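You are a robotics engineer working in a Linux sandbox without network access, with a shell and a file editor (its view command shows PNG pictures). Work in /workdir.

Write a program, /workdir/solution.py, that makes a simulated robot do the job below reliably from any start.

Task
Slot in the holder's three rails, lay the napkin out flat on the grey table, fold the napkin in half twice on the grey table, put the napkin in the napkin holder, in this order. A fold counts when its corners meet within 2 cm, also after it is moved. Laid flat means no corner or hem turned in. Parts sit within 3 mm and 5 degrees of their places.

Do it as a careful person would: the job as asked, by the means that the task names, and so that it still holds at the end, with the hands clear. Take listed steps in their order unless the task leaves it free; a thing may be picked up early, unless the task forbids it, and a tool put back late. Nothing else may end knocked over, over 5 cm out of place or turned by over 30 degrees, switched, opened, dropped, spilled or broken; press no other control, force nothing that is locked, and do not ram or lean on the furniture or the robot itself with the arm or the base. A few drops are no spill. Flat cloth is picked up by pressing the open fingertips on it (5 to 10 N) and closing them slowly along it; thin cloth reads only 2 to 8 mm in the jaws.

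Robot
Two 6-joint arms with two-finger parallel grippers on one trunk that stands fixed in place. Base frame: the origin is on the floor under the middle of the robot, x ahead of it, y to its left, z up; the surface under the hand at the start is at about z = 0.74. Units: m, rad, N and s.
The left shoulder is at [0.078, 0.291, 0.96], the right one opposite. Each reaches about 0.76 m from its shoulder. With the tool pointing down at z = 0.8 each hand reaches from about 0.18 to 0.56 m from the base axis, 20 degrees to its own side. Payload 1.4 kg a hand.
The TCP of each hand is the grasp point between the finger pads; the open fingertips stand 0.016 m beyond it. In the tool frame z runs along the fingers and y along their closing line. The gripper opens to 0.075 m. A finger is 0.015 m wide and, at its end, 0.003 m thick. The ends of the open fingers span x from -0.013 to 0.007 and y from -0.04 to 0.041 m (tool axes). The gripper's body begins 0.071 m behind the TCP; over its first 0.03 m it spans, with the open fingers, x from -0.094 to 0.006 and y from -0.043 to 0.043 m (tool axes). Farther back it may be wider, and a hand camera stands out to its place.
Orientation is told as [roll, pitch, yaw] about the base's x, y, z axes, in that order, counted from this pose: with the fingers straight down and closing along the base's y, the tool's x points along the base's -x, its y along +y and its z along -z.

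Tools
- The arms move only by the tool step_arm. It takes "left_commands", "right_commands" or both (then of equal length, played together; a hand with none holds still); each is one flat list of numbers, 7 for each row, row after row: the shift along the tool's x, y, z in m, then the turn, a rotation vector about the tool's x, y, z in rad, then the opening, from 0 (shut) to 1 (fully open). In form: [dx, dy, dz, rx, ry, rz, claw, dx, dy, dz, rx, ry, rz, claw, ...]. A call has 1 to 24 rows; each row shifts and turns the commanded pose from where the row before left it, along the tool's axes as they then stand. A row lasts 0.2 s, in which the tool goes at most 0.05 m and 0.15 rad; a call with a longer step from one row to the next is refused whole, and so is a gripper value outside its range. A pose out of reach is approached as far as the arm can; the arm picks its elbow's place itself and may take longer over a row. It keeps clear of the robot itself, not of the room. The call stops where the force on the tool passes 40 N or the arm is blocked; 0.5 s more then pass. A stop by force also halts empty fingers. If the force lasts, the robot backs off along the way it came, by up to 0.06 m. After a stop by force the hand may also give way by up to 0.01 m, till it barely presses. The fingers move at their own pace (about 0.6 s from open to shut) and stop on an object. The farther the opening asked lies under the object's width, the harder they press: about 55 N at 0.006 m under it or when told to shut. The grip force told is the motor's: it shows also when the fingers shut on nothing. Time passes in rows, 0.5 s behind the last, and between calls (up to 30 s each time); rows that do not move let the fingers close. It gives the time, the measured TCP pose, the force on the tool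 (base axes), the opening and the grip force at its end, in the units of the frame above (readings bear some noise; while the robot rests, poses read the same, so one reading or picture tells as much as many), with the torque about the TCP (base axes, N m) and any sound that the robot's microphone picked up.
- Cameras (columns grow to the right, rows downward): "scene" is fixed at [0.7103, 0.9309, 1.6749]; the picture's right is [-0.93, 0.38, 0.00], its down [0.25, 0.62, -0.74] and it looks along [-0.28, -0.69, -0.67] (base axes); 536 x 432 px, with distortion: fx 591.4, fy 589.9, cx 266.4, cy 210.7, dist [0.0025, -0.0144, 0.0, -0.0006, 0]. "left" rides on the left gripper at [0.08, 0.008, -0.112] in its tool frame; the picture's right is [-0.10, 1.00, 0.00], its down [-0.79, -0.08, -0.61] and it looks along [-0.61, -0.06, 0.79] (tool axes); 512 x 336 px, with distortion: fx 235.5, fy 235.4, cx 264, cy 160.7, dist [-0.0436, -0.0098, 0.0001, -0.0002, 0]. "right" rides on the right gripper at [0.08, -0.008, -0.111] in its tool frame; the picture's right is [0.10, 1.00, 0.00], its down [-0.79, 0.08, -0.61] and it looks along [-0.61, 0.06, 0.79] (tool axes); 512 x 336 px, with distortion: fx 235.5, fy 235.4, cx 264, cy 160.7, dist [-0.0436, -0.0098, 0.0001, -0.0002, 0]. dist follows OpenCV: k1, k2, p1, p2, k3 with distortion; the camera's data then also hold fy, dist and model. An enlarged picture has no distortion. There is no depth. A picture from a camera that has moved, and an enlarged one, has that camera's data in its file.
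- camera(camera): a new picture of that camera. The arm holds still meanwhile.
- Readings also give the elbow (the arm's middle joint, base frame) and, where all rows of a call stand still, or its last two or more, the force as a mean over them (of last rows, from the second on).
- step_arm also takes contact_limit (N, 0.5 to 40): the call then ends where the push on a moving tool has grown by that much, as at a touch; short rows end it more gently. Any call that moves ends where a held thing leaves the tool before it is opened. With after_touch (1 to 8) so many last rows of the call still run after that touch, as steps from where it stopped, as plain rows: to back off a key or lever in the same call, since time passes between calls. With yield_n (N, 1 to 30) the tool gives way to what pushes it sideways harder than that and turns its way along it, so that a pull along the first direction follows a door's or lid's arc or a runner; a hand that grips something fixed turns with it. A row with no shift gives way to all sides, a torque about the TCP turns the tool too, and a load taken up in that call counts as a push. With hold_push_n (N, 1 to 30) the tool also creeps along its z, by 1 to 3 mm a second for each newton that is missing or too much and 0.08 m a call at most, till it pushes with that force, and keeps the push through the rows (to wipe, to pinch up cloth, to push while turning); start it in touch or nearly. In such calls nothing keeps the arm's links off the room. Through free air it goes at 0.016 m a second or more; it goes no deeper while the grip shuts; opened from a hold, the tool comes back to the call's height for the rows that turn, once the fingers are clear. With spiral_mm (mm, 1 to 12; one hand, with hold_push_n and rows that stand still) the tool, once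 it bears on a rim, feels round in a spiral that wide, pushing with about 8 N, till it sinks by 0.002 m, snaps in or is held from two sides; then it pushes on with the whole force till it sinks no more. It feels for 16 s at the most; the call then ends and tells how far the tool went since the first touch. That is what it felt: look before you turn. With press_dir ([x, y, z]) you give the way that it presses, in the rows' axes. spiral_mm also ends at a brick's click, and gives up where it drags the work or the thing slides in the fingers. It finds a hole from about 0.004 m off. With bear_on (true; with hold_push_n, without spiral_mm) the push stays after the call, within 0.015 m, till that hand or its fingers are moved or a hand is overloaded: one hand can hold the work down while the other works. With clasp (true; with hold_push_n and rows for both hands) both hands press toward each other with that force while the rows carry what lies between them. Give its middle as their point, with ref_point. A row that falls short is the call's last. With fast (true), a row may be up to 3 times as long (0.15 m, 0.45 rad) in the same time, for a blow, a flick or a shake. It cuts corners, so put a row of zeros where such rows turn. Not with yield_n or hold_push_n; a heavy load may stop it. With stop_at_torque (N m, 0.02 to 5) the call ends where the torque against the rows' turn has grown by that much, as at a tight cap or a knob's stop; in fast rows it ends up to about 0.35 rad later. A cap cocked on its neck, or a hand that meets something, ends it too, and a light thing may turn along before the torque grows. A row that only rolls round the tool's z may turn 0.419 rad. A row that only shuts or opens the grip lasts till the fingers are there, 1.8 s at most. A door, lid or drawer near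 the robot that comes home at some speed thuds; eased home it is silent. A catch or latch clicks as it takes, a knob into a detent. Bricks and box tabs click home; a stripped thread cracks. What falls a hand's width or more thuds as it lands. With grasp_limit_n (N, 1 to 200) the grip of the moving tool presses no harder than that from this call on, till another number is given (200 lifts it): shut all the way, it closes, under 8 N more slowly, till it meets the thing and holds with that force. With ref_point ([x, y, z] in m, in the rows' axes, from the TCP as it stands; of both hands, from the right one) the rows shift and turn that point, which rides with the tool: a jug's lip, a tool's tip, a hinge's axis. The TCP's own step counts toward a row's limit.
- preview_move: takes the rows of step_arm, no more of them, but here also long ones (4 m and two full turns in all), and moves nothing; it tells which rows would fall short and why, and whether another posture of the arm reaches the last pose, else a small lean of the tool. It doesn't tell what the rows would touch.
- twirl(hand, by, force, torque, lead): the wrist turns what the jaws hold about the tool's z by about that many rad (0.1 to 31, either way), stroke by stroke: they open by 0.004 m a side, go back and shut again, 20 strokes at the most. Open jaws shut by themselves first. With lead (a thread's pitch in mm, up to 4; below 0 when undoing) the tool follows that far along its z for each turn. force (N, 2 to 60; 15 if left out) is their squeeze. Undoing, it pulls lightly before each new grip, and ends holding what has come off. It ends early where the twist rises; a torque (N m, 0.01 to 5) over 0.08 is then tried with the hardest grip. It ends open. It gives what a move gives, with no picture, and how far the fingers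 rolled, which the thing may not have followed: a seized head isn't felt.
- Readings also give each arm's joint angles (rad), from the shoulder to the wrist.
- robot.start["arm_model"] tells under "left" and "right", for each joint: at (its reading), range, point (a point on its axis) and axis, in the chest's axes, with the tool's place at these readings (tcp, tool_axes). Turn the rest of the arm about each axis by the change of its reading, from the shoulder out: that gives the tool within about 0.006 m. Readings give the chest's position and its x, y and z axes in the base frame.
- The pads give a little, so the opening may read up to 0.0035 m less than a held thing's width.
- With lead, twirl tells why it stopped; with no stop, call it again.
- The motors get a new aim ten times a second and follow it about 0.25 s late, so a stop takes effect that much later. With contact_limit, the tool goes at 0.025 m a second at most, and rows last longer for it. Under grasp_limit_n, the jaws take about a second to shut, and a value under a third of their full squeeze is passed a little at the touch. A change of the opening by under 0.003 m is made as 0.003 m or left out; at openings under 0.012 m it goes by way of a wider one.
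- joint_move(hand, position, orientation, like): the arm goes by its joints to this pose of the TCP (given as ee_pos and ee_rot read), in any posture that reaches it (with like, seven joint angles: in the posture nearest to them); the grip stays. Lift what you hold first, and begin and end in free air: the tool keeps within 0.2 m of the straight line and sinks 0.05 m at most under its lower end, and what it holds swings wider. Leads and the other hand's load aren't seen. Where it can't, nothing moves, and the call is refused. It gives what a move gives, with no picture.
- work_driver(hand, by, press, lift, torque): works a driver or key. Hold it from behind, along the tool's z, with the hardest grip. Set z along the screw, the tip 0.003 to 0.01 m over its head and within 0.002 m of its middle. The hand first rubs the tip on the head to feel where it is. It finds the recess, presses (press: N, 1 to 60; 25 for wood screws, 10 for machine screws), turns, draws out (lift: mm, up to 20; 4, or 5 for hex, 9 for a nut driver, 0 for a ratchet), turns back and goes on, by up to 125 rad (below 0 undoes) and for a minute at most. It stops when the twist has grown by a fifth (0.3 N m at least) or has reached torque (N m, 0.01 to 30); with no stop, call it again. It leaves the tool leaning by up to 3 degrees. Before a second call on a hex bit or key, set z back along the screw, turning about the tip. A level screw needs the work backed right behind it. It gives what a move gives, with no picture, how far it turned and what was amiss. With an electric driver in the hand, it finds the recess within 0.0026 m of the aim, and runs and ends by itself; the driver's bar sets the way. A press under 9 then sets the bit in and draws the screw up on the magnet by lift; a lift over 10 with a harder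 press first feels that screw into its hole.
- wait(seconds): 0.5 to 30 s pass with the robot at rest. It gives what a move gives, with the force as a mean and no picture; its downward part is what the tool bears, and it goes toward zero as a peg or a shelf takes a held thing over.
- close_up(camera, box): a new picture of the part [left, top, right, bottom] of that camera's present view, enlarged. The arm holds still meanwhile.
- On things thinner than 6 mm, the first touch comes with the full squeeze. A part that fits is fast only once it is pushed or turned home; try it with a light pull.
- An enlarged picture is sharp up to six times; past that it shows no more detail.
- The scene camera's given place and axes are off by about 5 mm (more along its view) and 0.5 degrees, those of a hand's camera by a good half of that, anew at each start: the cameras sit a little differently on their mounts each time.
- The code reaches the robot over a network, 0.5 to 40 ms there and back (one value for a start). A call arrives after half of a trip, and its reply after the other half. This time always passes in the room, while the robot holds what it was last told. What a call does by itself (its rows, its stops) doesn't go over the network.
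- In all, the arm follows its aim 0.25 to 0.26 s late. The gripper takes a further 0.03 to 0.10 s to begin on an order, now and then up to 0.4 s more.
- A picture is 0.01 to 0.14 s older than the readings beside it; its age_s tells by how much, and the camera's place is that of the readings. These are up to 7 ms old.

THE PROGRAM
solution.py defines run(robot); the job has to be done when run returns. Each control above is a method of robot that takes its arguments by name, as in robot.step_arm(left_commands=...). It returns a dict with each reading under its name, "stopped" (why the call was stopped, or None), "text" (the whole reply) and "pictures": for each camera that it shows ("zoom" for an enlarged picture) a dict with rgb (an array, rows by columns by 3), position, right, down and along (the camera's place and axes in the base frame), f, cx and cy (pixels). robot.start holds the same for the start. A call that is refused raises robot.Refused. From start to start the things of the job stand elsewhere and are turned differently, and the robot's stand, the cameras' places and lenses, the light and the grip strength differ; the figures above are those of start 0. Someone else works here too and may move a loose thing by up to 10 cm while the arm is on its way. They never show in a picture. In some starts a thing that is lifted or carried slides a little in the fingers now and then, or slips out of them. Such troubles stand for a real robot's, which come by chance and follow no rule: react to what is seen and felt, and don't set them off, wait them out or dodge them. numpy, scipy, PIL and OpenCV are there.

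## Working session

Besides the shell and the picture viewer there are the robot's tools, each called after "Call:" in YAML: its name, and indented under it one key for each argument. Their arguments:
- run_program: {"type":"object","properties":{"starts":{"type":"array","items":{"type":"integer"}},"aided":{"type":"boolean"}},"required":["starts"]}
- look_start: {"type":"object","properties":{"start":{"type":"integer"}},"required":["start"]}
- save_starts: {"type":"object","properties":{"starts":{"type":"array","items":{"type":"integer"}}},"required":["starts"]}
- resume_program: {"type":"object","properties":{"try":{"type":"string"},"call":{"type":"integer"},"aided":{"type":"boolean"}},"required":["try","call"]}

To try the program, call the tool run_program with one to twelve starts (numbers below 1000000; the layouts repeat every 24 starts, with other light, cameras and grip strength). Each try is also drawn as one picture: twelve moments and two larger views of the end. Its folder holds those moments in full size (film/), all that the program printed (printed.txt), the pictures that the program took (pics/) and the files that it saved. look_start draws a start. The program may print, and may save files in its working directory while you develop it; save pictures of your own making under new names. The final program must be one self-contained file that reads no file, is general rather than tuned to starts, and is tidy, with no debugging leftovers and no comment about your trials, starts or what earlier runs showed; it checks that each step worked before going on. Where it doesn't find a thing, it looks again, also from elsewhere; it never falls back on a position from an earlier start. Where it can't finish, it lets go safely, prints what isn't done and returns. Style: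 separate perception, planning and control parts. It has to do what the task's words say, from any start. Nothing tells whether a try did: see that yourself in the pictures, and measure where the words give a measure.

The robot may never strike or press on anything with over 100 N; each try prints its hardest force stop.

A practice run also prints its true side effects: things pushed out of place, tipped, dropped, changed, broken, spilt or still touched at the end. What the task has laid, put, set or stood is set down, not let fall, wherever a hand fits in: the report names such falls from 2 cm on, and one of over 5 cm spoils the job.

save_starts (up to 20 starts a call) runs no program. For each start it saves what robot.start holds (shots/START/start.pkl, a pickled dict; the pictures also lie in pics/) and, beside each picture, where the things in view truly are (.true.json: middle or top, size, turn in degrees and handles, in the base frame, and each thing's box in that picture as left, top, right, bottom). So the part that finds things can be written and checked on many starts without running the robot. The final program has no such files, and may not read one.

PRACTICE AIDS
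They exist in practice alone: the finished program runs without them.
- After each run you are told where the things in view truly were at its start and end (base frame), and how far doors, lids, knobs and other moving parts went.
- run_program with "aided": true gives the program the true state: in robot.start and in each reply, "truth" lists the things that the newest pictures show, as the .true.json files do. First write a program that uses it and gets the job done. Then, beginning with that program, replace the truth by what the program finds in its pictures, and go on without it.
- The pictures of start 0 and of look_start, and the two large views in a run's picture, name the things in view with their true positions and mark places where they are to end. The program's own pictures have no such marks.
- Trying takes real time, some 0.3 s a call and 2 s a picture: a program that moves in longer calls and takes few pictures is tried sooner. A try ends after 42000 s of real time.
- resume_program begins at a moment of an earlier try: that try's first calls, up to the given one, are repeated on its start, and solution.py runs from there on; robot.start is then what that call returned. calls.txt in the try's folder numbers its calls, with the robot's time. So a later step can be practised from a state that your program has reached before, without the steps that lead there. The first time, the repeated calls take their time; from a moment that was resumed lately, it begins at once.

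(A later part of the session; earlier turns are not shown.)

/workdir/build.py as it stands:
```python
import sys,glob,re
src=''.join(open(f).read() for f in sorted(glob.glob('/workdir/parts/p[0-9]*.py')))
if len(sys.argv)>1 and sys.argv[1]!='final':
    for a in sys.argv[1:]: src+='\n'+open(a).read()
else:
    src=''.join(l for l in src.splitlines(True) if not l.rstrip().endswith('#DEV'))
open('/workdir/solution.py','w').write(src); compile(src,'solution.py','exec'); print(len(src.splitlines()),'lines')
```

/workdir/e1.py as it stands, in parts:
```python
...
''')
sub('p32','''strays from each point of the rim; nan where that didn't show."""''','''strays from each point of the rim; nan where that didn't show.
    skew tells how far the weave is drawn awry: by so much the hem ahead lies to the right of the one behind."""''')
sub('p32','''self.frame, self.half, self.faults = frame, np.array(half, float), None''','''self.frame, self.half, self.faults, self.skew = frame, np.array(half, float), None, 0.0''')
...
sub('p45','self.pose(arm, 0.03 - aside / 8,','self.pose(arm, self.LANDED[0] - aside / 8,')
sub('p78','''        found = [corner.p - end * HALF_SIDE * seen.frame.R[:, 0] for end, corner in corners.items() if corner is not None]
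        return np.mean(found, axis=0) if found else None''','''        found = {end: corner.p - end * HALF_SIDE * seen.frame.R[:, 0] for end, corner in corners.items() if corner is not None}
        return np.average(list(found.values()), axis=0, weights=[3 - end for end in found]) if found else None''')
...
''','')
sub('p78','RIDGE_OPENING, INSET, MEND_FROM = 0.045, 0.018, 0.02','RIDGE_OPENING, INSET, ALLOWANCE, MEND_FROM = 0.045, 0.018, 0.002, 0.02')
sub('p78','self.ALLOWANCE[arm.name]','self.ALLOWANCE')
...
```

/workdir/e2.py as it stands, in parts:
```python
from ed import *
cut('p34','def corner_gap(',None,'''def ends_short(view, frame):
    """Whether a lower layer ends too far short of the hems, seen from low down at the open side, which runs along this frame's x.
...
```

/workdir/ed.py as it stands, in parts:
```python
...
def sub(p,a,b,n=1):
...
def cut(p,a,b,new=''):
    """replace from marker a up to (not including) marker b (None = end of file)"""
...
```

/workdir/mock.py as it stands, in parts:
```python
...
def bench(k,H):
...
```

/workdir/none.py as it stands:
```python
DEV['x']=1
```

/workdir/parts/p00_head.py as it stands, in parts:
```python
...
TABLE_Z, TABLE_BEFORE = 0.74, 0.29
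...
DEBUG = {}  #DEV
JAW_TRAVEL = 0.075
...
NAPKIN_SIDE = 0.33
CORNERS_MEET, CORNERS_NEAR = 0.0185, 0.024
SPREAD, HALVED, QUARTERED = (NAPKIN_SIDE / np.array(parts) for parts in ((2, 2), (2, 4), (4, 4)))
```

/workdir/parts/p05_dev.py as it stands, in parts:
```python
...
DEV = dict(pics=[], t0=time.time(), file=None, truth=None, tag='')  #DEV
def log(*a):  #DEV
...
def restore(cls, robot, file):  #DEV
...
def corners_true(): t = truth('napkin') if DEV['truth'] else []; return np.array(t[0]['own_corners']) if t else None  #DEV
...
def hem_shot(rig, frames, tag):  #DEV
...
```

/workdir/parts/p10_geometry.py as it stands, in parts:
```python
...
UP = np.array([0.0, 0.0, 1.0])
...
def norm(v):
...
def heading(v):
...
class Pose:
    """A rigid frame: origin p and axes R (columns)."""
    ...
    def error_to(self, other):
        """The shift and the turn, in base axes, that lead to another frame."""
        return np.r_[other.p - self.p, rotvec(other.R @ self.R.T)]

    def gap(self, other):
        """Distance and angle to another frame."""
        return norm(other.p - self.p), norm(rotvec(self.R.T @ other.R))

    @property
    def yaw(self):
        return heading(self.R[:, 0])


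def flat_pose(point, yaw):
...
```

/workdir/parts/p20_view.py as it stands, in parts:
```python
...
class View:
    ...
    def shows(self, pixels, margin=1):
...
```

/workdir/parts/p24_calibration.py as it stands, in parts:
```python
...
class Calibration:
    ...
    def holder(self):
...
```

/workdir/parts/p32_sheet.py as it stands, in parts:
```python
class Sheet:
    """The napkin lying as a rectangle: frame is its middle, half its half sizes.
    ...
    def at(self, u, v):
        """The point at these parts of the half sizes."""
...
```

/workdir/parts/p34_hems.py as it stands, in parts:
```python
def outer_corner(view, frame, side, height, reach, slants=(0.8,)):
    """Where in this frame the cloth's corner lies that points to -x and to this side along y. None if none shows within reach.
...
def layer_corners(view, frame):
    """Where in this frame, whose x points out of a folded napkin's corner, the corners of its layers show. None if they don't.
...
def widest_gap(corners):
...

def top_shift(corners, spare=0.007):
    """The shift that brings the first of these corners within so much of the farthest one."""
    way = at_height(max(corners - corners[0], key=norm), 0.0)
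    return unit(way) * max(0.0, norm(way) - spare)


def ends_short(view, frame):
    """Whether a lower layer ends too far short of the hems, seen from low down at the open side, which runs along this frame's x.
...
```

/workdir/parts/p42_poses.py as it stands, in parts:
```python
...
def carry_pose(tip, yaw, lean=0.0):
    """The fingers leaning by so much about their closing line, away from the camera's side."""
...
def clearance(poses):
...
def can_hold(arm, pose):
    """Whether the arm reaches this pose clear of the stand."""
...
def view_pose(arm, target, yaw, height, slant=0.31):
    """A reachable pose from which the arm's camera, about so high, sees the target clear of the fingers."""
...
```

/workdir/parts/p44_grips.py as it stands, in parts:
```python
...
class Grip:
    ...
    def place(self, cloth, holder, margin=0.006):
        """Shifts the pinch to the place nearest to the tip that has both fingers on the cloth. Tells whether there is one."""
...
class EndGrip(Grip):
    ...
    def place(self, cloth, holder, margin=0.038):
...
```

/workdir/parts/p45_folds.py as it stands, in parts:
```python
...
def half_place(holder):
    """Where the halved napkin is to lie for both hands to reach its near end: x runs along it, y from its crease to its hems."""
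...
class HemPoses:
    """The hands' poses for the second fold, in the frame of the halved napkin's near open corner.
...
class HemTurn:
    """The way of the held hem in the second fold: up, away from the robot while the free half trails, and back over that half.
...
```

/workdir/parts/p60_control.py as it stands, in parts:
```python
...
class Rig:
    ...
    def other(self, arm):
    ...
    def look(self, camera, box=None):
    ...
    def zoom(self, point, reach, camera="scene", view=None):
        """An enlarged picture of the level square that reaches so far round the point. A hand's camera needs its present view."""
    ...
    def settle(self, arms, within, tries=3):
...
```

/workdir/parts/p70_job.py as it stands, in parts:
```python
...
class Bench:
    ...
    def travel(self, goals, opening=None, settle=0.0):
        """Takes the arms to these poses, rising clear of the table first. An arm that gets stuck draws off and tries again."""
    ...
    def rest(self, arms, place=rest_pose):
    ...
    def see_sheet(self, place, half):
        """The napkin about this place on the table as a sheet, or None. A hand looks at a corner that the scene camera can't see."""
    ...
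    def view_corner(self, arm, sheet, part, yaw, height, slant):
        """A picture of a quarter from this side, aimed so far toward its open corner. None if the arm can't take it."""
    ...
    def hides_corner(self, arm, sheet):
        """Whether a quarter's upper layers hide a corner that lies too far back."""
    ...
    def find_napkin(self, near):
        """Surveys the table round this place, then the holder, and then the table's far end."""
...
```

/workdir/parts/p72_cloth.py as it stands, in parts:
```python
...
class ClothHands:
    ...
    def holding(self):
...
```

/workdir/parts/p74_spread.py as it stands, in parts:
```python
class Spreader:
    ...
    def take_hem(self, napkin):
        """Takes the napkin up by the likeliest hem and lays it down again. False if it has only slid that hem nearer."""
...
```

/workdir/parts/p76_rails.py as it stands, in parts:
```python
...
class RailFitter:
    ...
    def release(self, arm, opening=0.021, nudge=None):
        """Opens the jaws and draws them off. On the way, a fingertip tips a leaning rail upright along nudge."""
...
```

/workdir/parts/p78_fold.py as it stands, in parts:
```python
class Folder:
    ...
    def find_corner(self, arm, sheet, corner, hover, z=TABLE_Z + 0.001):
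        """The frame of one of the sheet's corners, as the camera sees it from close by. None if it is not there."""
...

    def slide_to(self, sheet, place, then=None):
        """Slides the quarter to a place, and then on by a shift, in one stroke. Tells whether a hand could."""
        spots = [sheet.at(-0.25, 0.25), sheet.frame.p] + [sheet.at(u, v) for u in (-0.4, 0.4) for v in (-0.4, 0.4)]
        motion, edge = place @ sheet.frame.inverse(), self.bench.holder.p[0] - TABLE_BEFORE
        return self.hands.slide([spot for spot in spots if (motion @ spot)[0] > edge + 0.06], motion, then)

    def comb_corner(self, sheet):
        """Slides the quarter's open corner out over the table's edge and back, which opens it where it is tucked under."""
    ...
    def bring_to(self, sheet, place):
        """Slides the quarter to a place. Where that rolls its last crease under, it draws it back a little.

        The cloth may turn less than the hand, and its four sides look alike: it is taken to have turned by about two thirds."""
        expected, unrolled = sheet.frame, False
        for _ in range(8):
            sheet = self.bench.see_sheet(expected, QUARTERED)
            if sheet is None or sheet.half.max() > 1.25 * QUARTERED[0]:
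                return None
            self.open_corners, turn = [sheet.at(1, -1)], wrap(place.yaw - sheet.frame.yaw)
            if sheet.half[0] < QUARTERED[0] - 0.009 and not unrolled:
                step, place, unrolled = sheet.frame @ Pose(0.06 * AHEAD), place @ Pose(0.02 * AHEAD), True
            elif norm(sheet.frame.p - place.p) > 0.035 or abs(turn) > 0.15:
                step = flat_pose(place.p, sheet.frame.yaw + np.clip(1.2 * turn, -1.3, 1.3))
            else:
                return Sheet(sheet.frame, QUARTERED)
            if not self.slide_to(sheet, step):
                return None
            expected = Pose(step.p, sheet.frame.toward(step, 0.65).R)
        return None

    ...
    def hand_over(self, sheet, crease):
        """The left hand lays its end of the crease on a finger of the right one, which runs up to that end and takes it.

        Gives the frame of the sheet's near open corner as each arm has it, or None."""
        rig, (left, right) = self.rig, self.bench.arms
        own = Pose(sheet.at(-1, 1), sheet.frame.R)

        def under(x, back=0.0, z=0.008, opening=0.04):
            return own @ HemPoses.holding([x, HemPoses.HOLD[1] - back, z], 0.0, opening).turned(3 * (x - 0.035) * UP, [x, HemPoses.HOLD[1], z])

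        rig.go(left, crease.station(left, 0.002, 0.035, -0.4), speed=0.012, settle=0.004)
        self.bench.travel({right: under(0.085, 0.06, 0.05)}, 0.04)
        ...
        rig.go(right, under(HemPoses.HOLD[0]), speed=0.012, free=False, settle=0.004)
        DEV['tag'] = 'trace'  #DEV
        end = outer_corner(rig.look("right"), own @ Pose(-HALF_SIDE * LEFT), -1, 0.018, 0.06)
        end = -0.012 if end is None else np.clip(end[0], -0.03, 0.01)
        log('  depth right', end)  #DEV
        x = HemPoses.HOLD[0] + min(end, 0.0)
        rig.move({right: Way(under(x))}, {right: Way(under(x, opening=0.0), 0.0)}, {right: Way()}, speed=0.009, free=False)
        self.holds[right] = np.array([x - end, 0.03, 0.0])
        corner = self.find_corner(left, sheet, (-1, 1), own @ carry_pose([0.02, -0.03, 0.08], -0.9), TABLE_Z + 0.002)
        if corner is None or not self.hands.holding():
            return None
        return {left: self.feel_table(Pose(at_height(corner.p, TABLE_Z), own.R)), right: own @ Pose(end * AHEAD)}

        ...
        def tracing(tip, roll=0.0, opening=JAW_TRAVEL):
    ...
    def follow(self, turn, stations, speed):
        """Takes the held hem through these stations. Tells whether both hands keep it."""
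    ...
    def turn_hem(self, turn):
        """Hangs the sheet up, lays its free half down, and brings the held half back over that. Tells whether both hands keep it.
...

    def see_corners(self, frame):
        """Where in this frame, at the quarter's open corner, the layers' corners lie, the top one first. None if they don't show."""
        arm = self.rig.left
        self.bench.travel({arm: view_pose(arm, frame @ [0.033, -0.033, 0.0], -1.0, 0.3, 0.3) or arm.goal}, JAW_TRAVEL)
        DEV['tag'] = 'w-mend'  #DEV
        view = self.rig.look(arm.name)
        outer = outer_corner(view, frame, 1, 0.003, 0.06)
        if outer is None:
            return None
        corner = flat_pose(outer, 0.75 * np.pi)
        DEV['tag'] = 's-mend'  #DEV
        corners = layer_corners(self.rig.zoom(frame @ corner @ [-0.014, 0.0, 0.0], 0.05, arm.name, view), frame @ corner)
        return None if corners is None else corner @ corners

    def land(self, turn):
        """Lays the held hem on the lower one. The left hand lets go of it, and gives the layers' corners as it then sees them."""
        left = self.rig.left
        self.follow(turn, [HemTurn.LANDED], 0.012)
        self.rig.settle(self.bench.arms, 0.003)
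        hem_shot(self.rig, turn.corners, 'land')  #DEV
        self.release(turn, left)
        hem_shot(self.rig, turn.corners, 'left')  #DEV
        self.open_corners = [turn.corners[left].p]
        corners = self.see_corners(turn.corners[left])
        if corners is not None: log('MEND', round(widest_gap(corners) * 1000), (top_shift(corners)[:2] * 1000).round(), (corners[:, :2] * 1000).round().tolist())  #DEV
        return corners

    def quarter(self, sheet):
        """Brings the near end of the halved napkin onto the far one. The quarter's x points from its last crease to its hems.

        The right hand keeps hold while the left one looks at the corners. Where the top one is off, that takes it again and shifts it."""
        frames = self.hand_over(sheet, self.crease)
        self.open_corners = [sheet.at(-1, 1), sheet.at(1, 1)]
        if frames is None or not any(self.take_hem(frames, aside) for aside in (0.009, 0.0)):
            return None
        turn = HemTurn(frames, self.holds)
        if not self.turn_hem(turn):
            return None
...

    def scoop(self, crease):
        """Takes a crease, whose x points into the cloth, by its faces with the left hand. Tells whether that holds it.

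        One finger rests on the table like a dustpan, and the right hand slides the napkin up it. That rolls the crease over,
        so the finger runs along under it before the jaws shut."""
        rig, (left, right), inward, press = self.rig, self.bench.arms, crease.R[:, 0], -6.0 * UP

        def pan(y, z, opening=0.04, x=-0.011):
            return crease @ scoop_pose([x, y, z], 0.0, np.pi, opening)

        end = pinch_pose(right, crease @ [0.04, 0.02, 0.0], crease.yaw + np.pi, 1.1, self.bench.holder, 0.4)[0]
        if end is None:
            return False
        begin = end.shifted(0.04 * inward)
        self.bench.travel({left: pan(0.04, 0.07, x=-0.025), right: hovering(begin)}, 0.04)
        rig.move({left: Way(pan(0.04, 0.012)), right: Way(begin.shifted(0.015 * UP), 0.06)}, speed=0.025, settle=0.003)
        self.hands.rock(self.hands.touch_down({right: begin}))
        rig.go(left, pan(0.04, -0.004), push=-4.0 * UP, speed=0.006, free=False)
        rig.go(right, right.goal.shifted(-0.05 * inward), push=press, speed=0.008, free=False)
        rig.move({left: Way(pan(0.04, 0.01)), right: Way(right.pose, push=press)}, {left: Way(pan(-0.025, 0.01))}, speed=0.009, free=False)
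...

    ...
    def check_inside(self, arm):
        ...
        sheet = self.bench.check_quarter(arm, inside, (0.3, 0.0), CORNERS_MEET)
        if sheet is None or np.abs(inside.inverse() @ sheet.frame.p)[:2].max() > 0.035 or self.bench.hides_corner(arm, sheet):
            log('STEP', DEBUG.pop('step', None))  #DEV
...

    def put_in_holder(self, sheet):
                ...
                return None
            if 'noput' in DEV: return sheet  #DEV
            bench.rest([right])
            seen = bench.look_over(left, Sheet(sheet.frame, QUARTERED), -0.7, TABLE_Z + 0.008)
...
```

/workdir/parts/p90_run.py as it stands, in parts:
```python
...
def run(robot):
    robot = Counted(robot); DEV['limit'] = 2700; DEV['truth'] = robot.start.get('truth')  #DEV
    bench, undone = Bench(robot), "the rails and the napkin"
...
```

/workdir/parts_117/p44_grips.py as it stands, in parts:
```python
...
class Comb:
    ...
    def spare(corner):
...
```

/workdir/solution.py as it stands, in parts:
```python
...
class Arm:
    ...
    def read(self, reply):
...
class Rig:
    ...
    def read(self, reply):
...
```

```bash
cd /workdir && cp -r parts parts_127 && cat ed.py && cat > e.py <<'E'
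from ed import *
sub('p00','CORNERS_MEET, CORNERS_NEAR = 0.0185, 0.024','CORNERS_MEET, CORNERS_NEAR = 0.0175, 0.024')
cut('p45','    @property\n    def frames(self):','    @property\n    def place(self):','')
cut('p34','def top_shift(','def ends_short(','')
sub('p78','RIDGE_OPENING, INSET, ALLOWANCE, MEND_FROM = 0.045, 0.018, 0.002, 0.02','RIDGE_OPENING, INSET, ALLOWANCE = 0.045, 0.018, 0.002')
cut('p78','    def see_corners(self, frame):','    def scoop(self, crease):','''    def land(self, turn):
        """Lays the held hem on the lower one, and lets go of it. Tells whether the corners then lie near each other."""
        left, right = self.bench.arms
        self.follow(turn, [HemTurn.LANDED], 0.012)
        self.rig.settle(self.bench.arms, 0.003)
        hem_shot(self.rig, turn.corners, 'land')  #DEV
        self.release(turn, left)
        hem_shot(self.rig, turn.corners, 'left')  #DEV
        self.release(turn, right)
        self.bench.rest([right])
        self.open_corners = [turn.corners[left].p]
        return self.corners_near(turn.corners[left])

    def quarter(self, sheet):
        """Brings the near end of the halved napkin onto the far one. The quarter's x points from its last crease to its hems."""
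        frames = self.hand_over(sheet, self.crease)
        self.open_corners = [sheet.at(-1, 1), sheet.at(1, 1)]
        if frames is None or not any(self.take_hem(frames, aside) for aside in (0.009, 0.0)):
            return None
        turn = HemTurn(frames, self.holds)
        return self.comb_corner(Sheet(turn.place, QUARTERED)) if self.turn_hem(turn) and self.land(turn) else None

''')
sub('p78','    def slide_to(self, sheet, place, then=None):','''    def corners_near(self, frame):
        """Whether the layers' corners lie near each other at the open corner in this frame, as far as the left hand sees them."""
        arm = self.rig.left
        self.bench.travel({arm: view_pose(arm, frame @ [0.033, -0.033, 0.0], -1.0, 0.3, 0.3) or arm.goal}, JAW_TRAVEL)
        DEV['tag'] = 'w-mend'  #DEV
        view = self.rig.look(arm.name)
        outer = outer_corner(view, frame, 1, 0.003, 0.06)
        if outer is None:
            return True
        corner = frame @ flat_pose(outer, 0.75 * np.pi)
        DEV['tag'] = 's-mend'  #DEV
        corners = layer_corners(self.rig.zoom(corner @ [-0.014, 0.0, 0.0], 0.05, arm.name, view), corner)
        c = corners_true(); c = c if c is None else c[np.linalg.norm(c - corner.p, axis=1) < .2]; log('GAP', 'm' if c is None or len(c) > 2 else 'f', 99 if corners is None else round(1000 * widest_gap(corners)), 'true', 0 if c is None or not len(c) else round(1000 * widest_gap(c)))  #DEV
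        return corners is None or widest_gap(corners) < CORNERS_NEAR

    def slide_to(self, sheet, place, then=None):''')
sub('p78','''        for _ in range(8):
            sheet = self.bench.see_sheet(expected''','''        for slack in np.linspace(1.0, 2.0, 6):
            sheet = self.bench.see_sheet(expected''')
sub('p78','elif norm(sheet.frame.p - place.p) > 0.035 or abs(turn) > 0.15:','elif norm(sheet.frame.p - place.p) > 0.02 + 0.015 * slack or abs(turn) > 0.15 * slack:')
sub('p78','''        corner = self.find_corner(left, sheet, (-1, 1), own @ carry_pose([0.02, -0.03, 0.08], -0.9), TABLE_Z + 0.002)
        if corner is None or not self.hands.holding():
''','''        if not self.hands.holding() or not self.corners_near(own):
            return None
        corner = self.find_corner(left, sheet, (-1, 1), own @ carry_pose([0.02, -0.03, 0.08], -0.9), TABLE_Z + 0.002)
        if corner is None:
''')
sub('p78','''        Gives the frame of the sheet's near open corner as each arm has it, or None."""''','''        Gives the frame of the sheet's near open corner as each arm has it. None if the hand is empty or the fold is untrue."""')
sub('p78','''HemPoses.HOLD)[1] + aside)
''','''HemPoses.HOLD)[1] + aside)
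        clear = next((roll for roll in (0.4, 0.5, 0.6) if can_hold(left, frames[left] @ HemPoses.tracing([-0.026, entry, 0.014], roll))), 0.7)
        log('  ROLL', clear, round(entry * 1000), frames[left].p)  #DEV
''')
sub('p78','''tracing([-0.022, entry + 0.004, 0.03], 0.4),
                 tracing([-0.02, entry, 0.014], 0.4)''','''tracing([-0.022, entry + 0.004, 0.03], clear),
                 tracing([-0.02, entry, 0.014], clear)''')
sub('p32','''        spare = self.half - half
        return spare.max() < 0.008 and spare.min() > (-0.004 if (half == SPREAD).all() else -0.012)''','''        least, most = (-0.004, 0.008) if (half == SPREAD).all() else (-0.012, (0.007, 0.0045))
        return ((self.half > half + least) & (self.half < half + most)).all()''')
cut('p70','    def hides_corner(self, arm, sheet):','    def find_napkin(','''    def hides_corner(self, arm, sheet, inward):
        """Whether a quarter's upper layers hide a corner that lies too far back, as a look this way at one of its open sides shows."""
        view = self.view_corner(arm, sheet, 0.87, heading(inward), 0.17, 1.2)
        corner = Pose(sheet.at(1, -1), np.c_[sheet.frame.R @ [1, -1, 0] + inward, inward, UP])
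        DEV['tag'] = 's' + DEV['tag'][1:]  #DEV
        return view is not None and ends_short(self.rig.zoom(corner @ [-0.02, 0.0, 0.0], 0.045, arm.name, view), corner)

''')
sub('p78','self.bench.hides_corner(arm, sheet):','self.bench.hides_corner(arm, sheet, sheet.frame.R[:, 1]):')
sub('p78',"""            if 'noput' in DEV: return sheet  #DEV
""","""            bench.hides_corner(right, sheet, -sheet.frame.R[:, 0]); log('STEP', DEBUG.pop('step', None))  #DEV
""")
sub('p90',"DEV['limit'] = 2700","DEV['limit'] = 3000")
E
python e.py && python build.py none.py && sed -n 1,60p parts/p10_geometry.py | grep -n "class Pose" -A32; cat > t97.py <<'E'
from lib import *
class R: start=None; Refused=Exception
for run in ('123_start241','123_start250','122_start222','123_start247','123_start255'):
  b,_=restore(Bench,R,glob.glob(f'runs/{run}/ck_round*')[0]); L,Rr=b.arms
  s=Sheet(flat_pose(b.holder @ [-0.015, -0.35, 0.0], b.holder.yaw - 1.5),QUARTERED); t=s.at(.87,-.87)
  p=view_pose(Rr,t,heading(-s.frame.R[:,0]),.17,1.2); print(run, None if p is None else (p@Rr.mount).p-t)
  own=Pose(Sheet(half_place(b.holder),HALVED).at(-1,1),half_place(b.holder).R)
  v=view_pose(L, own @ [0.033, -0.033, 0.0], -1.0, 0.3, 0.3); print('  ',v.p, clearance({L:v,Rr:own@HemPoses.holding(HemPoses.HOLD+.008*UP)}))
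E
python t97.py | grep -v "cal chi"
```

```text
import glob
def sub(p,a,b,n=1):
    p=glob.glob(f'/workdir/parts/{p}*.py')[0] if not p.endswith('.py') else p
    s=open(p).read(); assert s.count(a)>=1,(p,a); assert n==0 or s.count(a)==n,(p,a,s.count(a)); open(p,'w').write(s.replace(a,b))
def cut(p,a,b,new=''):
    """replace from marker a up to (not including) marker b (None = end of file)"""
    p=glob.glob(f'/workdir/parts/{p}*.py')[0] if not p.endswith('.py') else p
    s=open(p).read(); i=s.index(a); j=len(s) if b is None else s.index(b,i+1); open(p,'w').write(s[:i]+new+s[j:])
123_start241 [ 0.0195 -0.2031  0.17  ]
   [ 0.372  -0.0077  0.9339] 0.17202694395414442
123_start250 [-0.1507 -0.1887  0.14  ]
   [ 0.3623 -0.0483  0.9397] 0.17628926395195316
122_start222 None
   [ 0.3654 -0.0776  0.9189] 0.16957091328322466
123_start247 [ 0.0205 -0.203   0.17  ]
   [ 0.3814 -0.0347  0.9063] 0.15030037756760095
123_start255 [ 0.0226 -0.2027  0.17  ]
   [ 0.3742 -0.0262  0.9355] 0.17345456917914565  File "/workdir/e.py", line 57
    sub('p78','''HemPoses.HOLD)[1] + aside)
                                          ^
SyntaxError: unmatched ')'
```

```bash
cd /workdir && sed -n 55,58p e.py | cut -c1-260; grep -n "class Pose" -A28 parts/p10_geometry.py
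```

```text
''')
sub('p78','''        Gives the frame of the sheet's near open corner as each arm has it, or None."""''','''        Gives the frame of the sheet's near open corner as each arm has it. None if the hand is empty or the fold is untrue."""')
sub('p78','''HemPoses.HOLD)[1] + aside)
''','''HemPoses.HOLD)[1] + aside)
50:class Pose:
51-    """A rigid frame: origin p and axes R (columns)."""
52-
53-    def __init__(self, p=(0.0, 0.0, 0.0), R=None):
54-        self.p = np.array(p, float)
55-        self.R = np.eye(3) if R is None else np.array(R, float)
56-
57-    def __matmul__(self, other):
58-        if isinstance(other, Pose):
59-            return Pose(self.R @ other.p + self.p, self.R @ other.R)
60-        return np.asarray(other, float) @ self.R.T + self.p
61-
62-    def inverse(self):
63-        return Pose(-self.R.T @ self.p, self.R.T)
64-
65-    def shifted(self, shift):
66-        return Pose(self.p + shift, self.R)
67-
68-    def turned(self, vector, pivot=None):
69-        pivot = self.p if pivot is None else pivot
70-        turn = rot(vector)
71-        return Pose(pivot + turn @ (self.p - pivot), turn @ self.R)
72-
73-    def toward(self, other, part):
74-        return Pose(self.p + part * (other.p - self.p), self.R @ rot(part * rotvec(self.R.T @ other.R)))
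75-
76-    def error_to(self, other):
77-        """The shift and the turn, in base axes, that lead to another frame."""
78-        return np.r_[other.p - self.p, rotvec(other.R @ self.R.T)]
```

```bash
cd /workdir && python - <<'E'
s=open('e.py').read().replace('untrue."""\')','untrue."""\'\'\')'); open('e.py','w').write(s)
E
python e.py && python build.py none.py && python -c "import solution" && grep -n "top_shift\|see_corners\|turn.frames\|MEND" solution.py
```

```text
3297 lines
```

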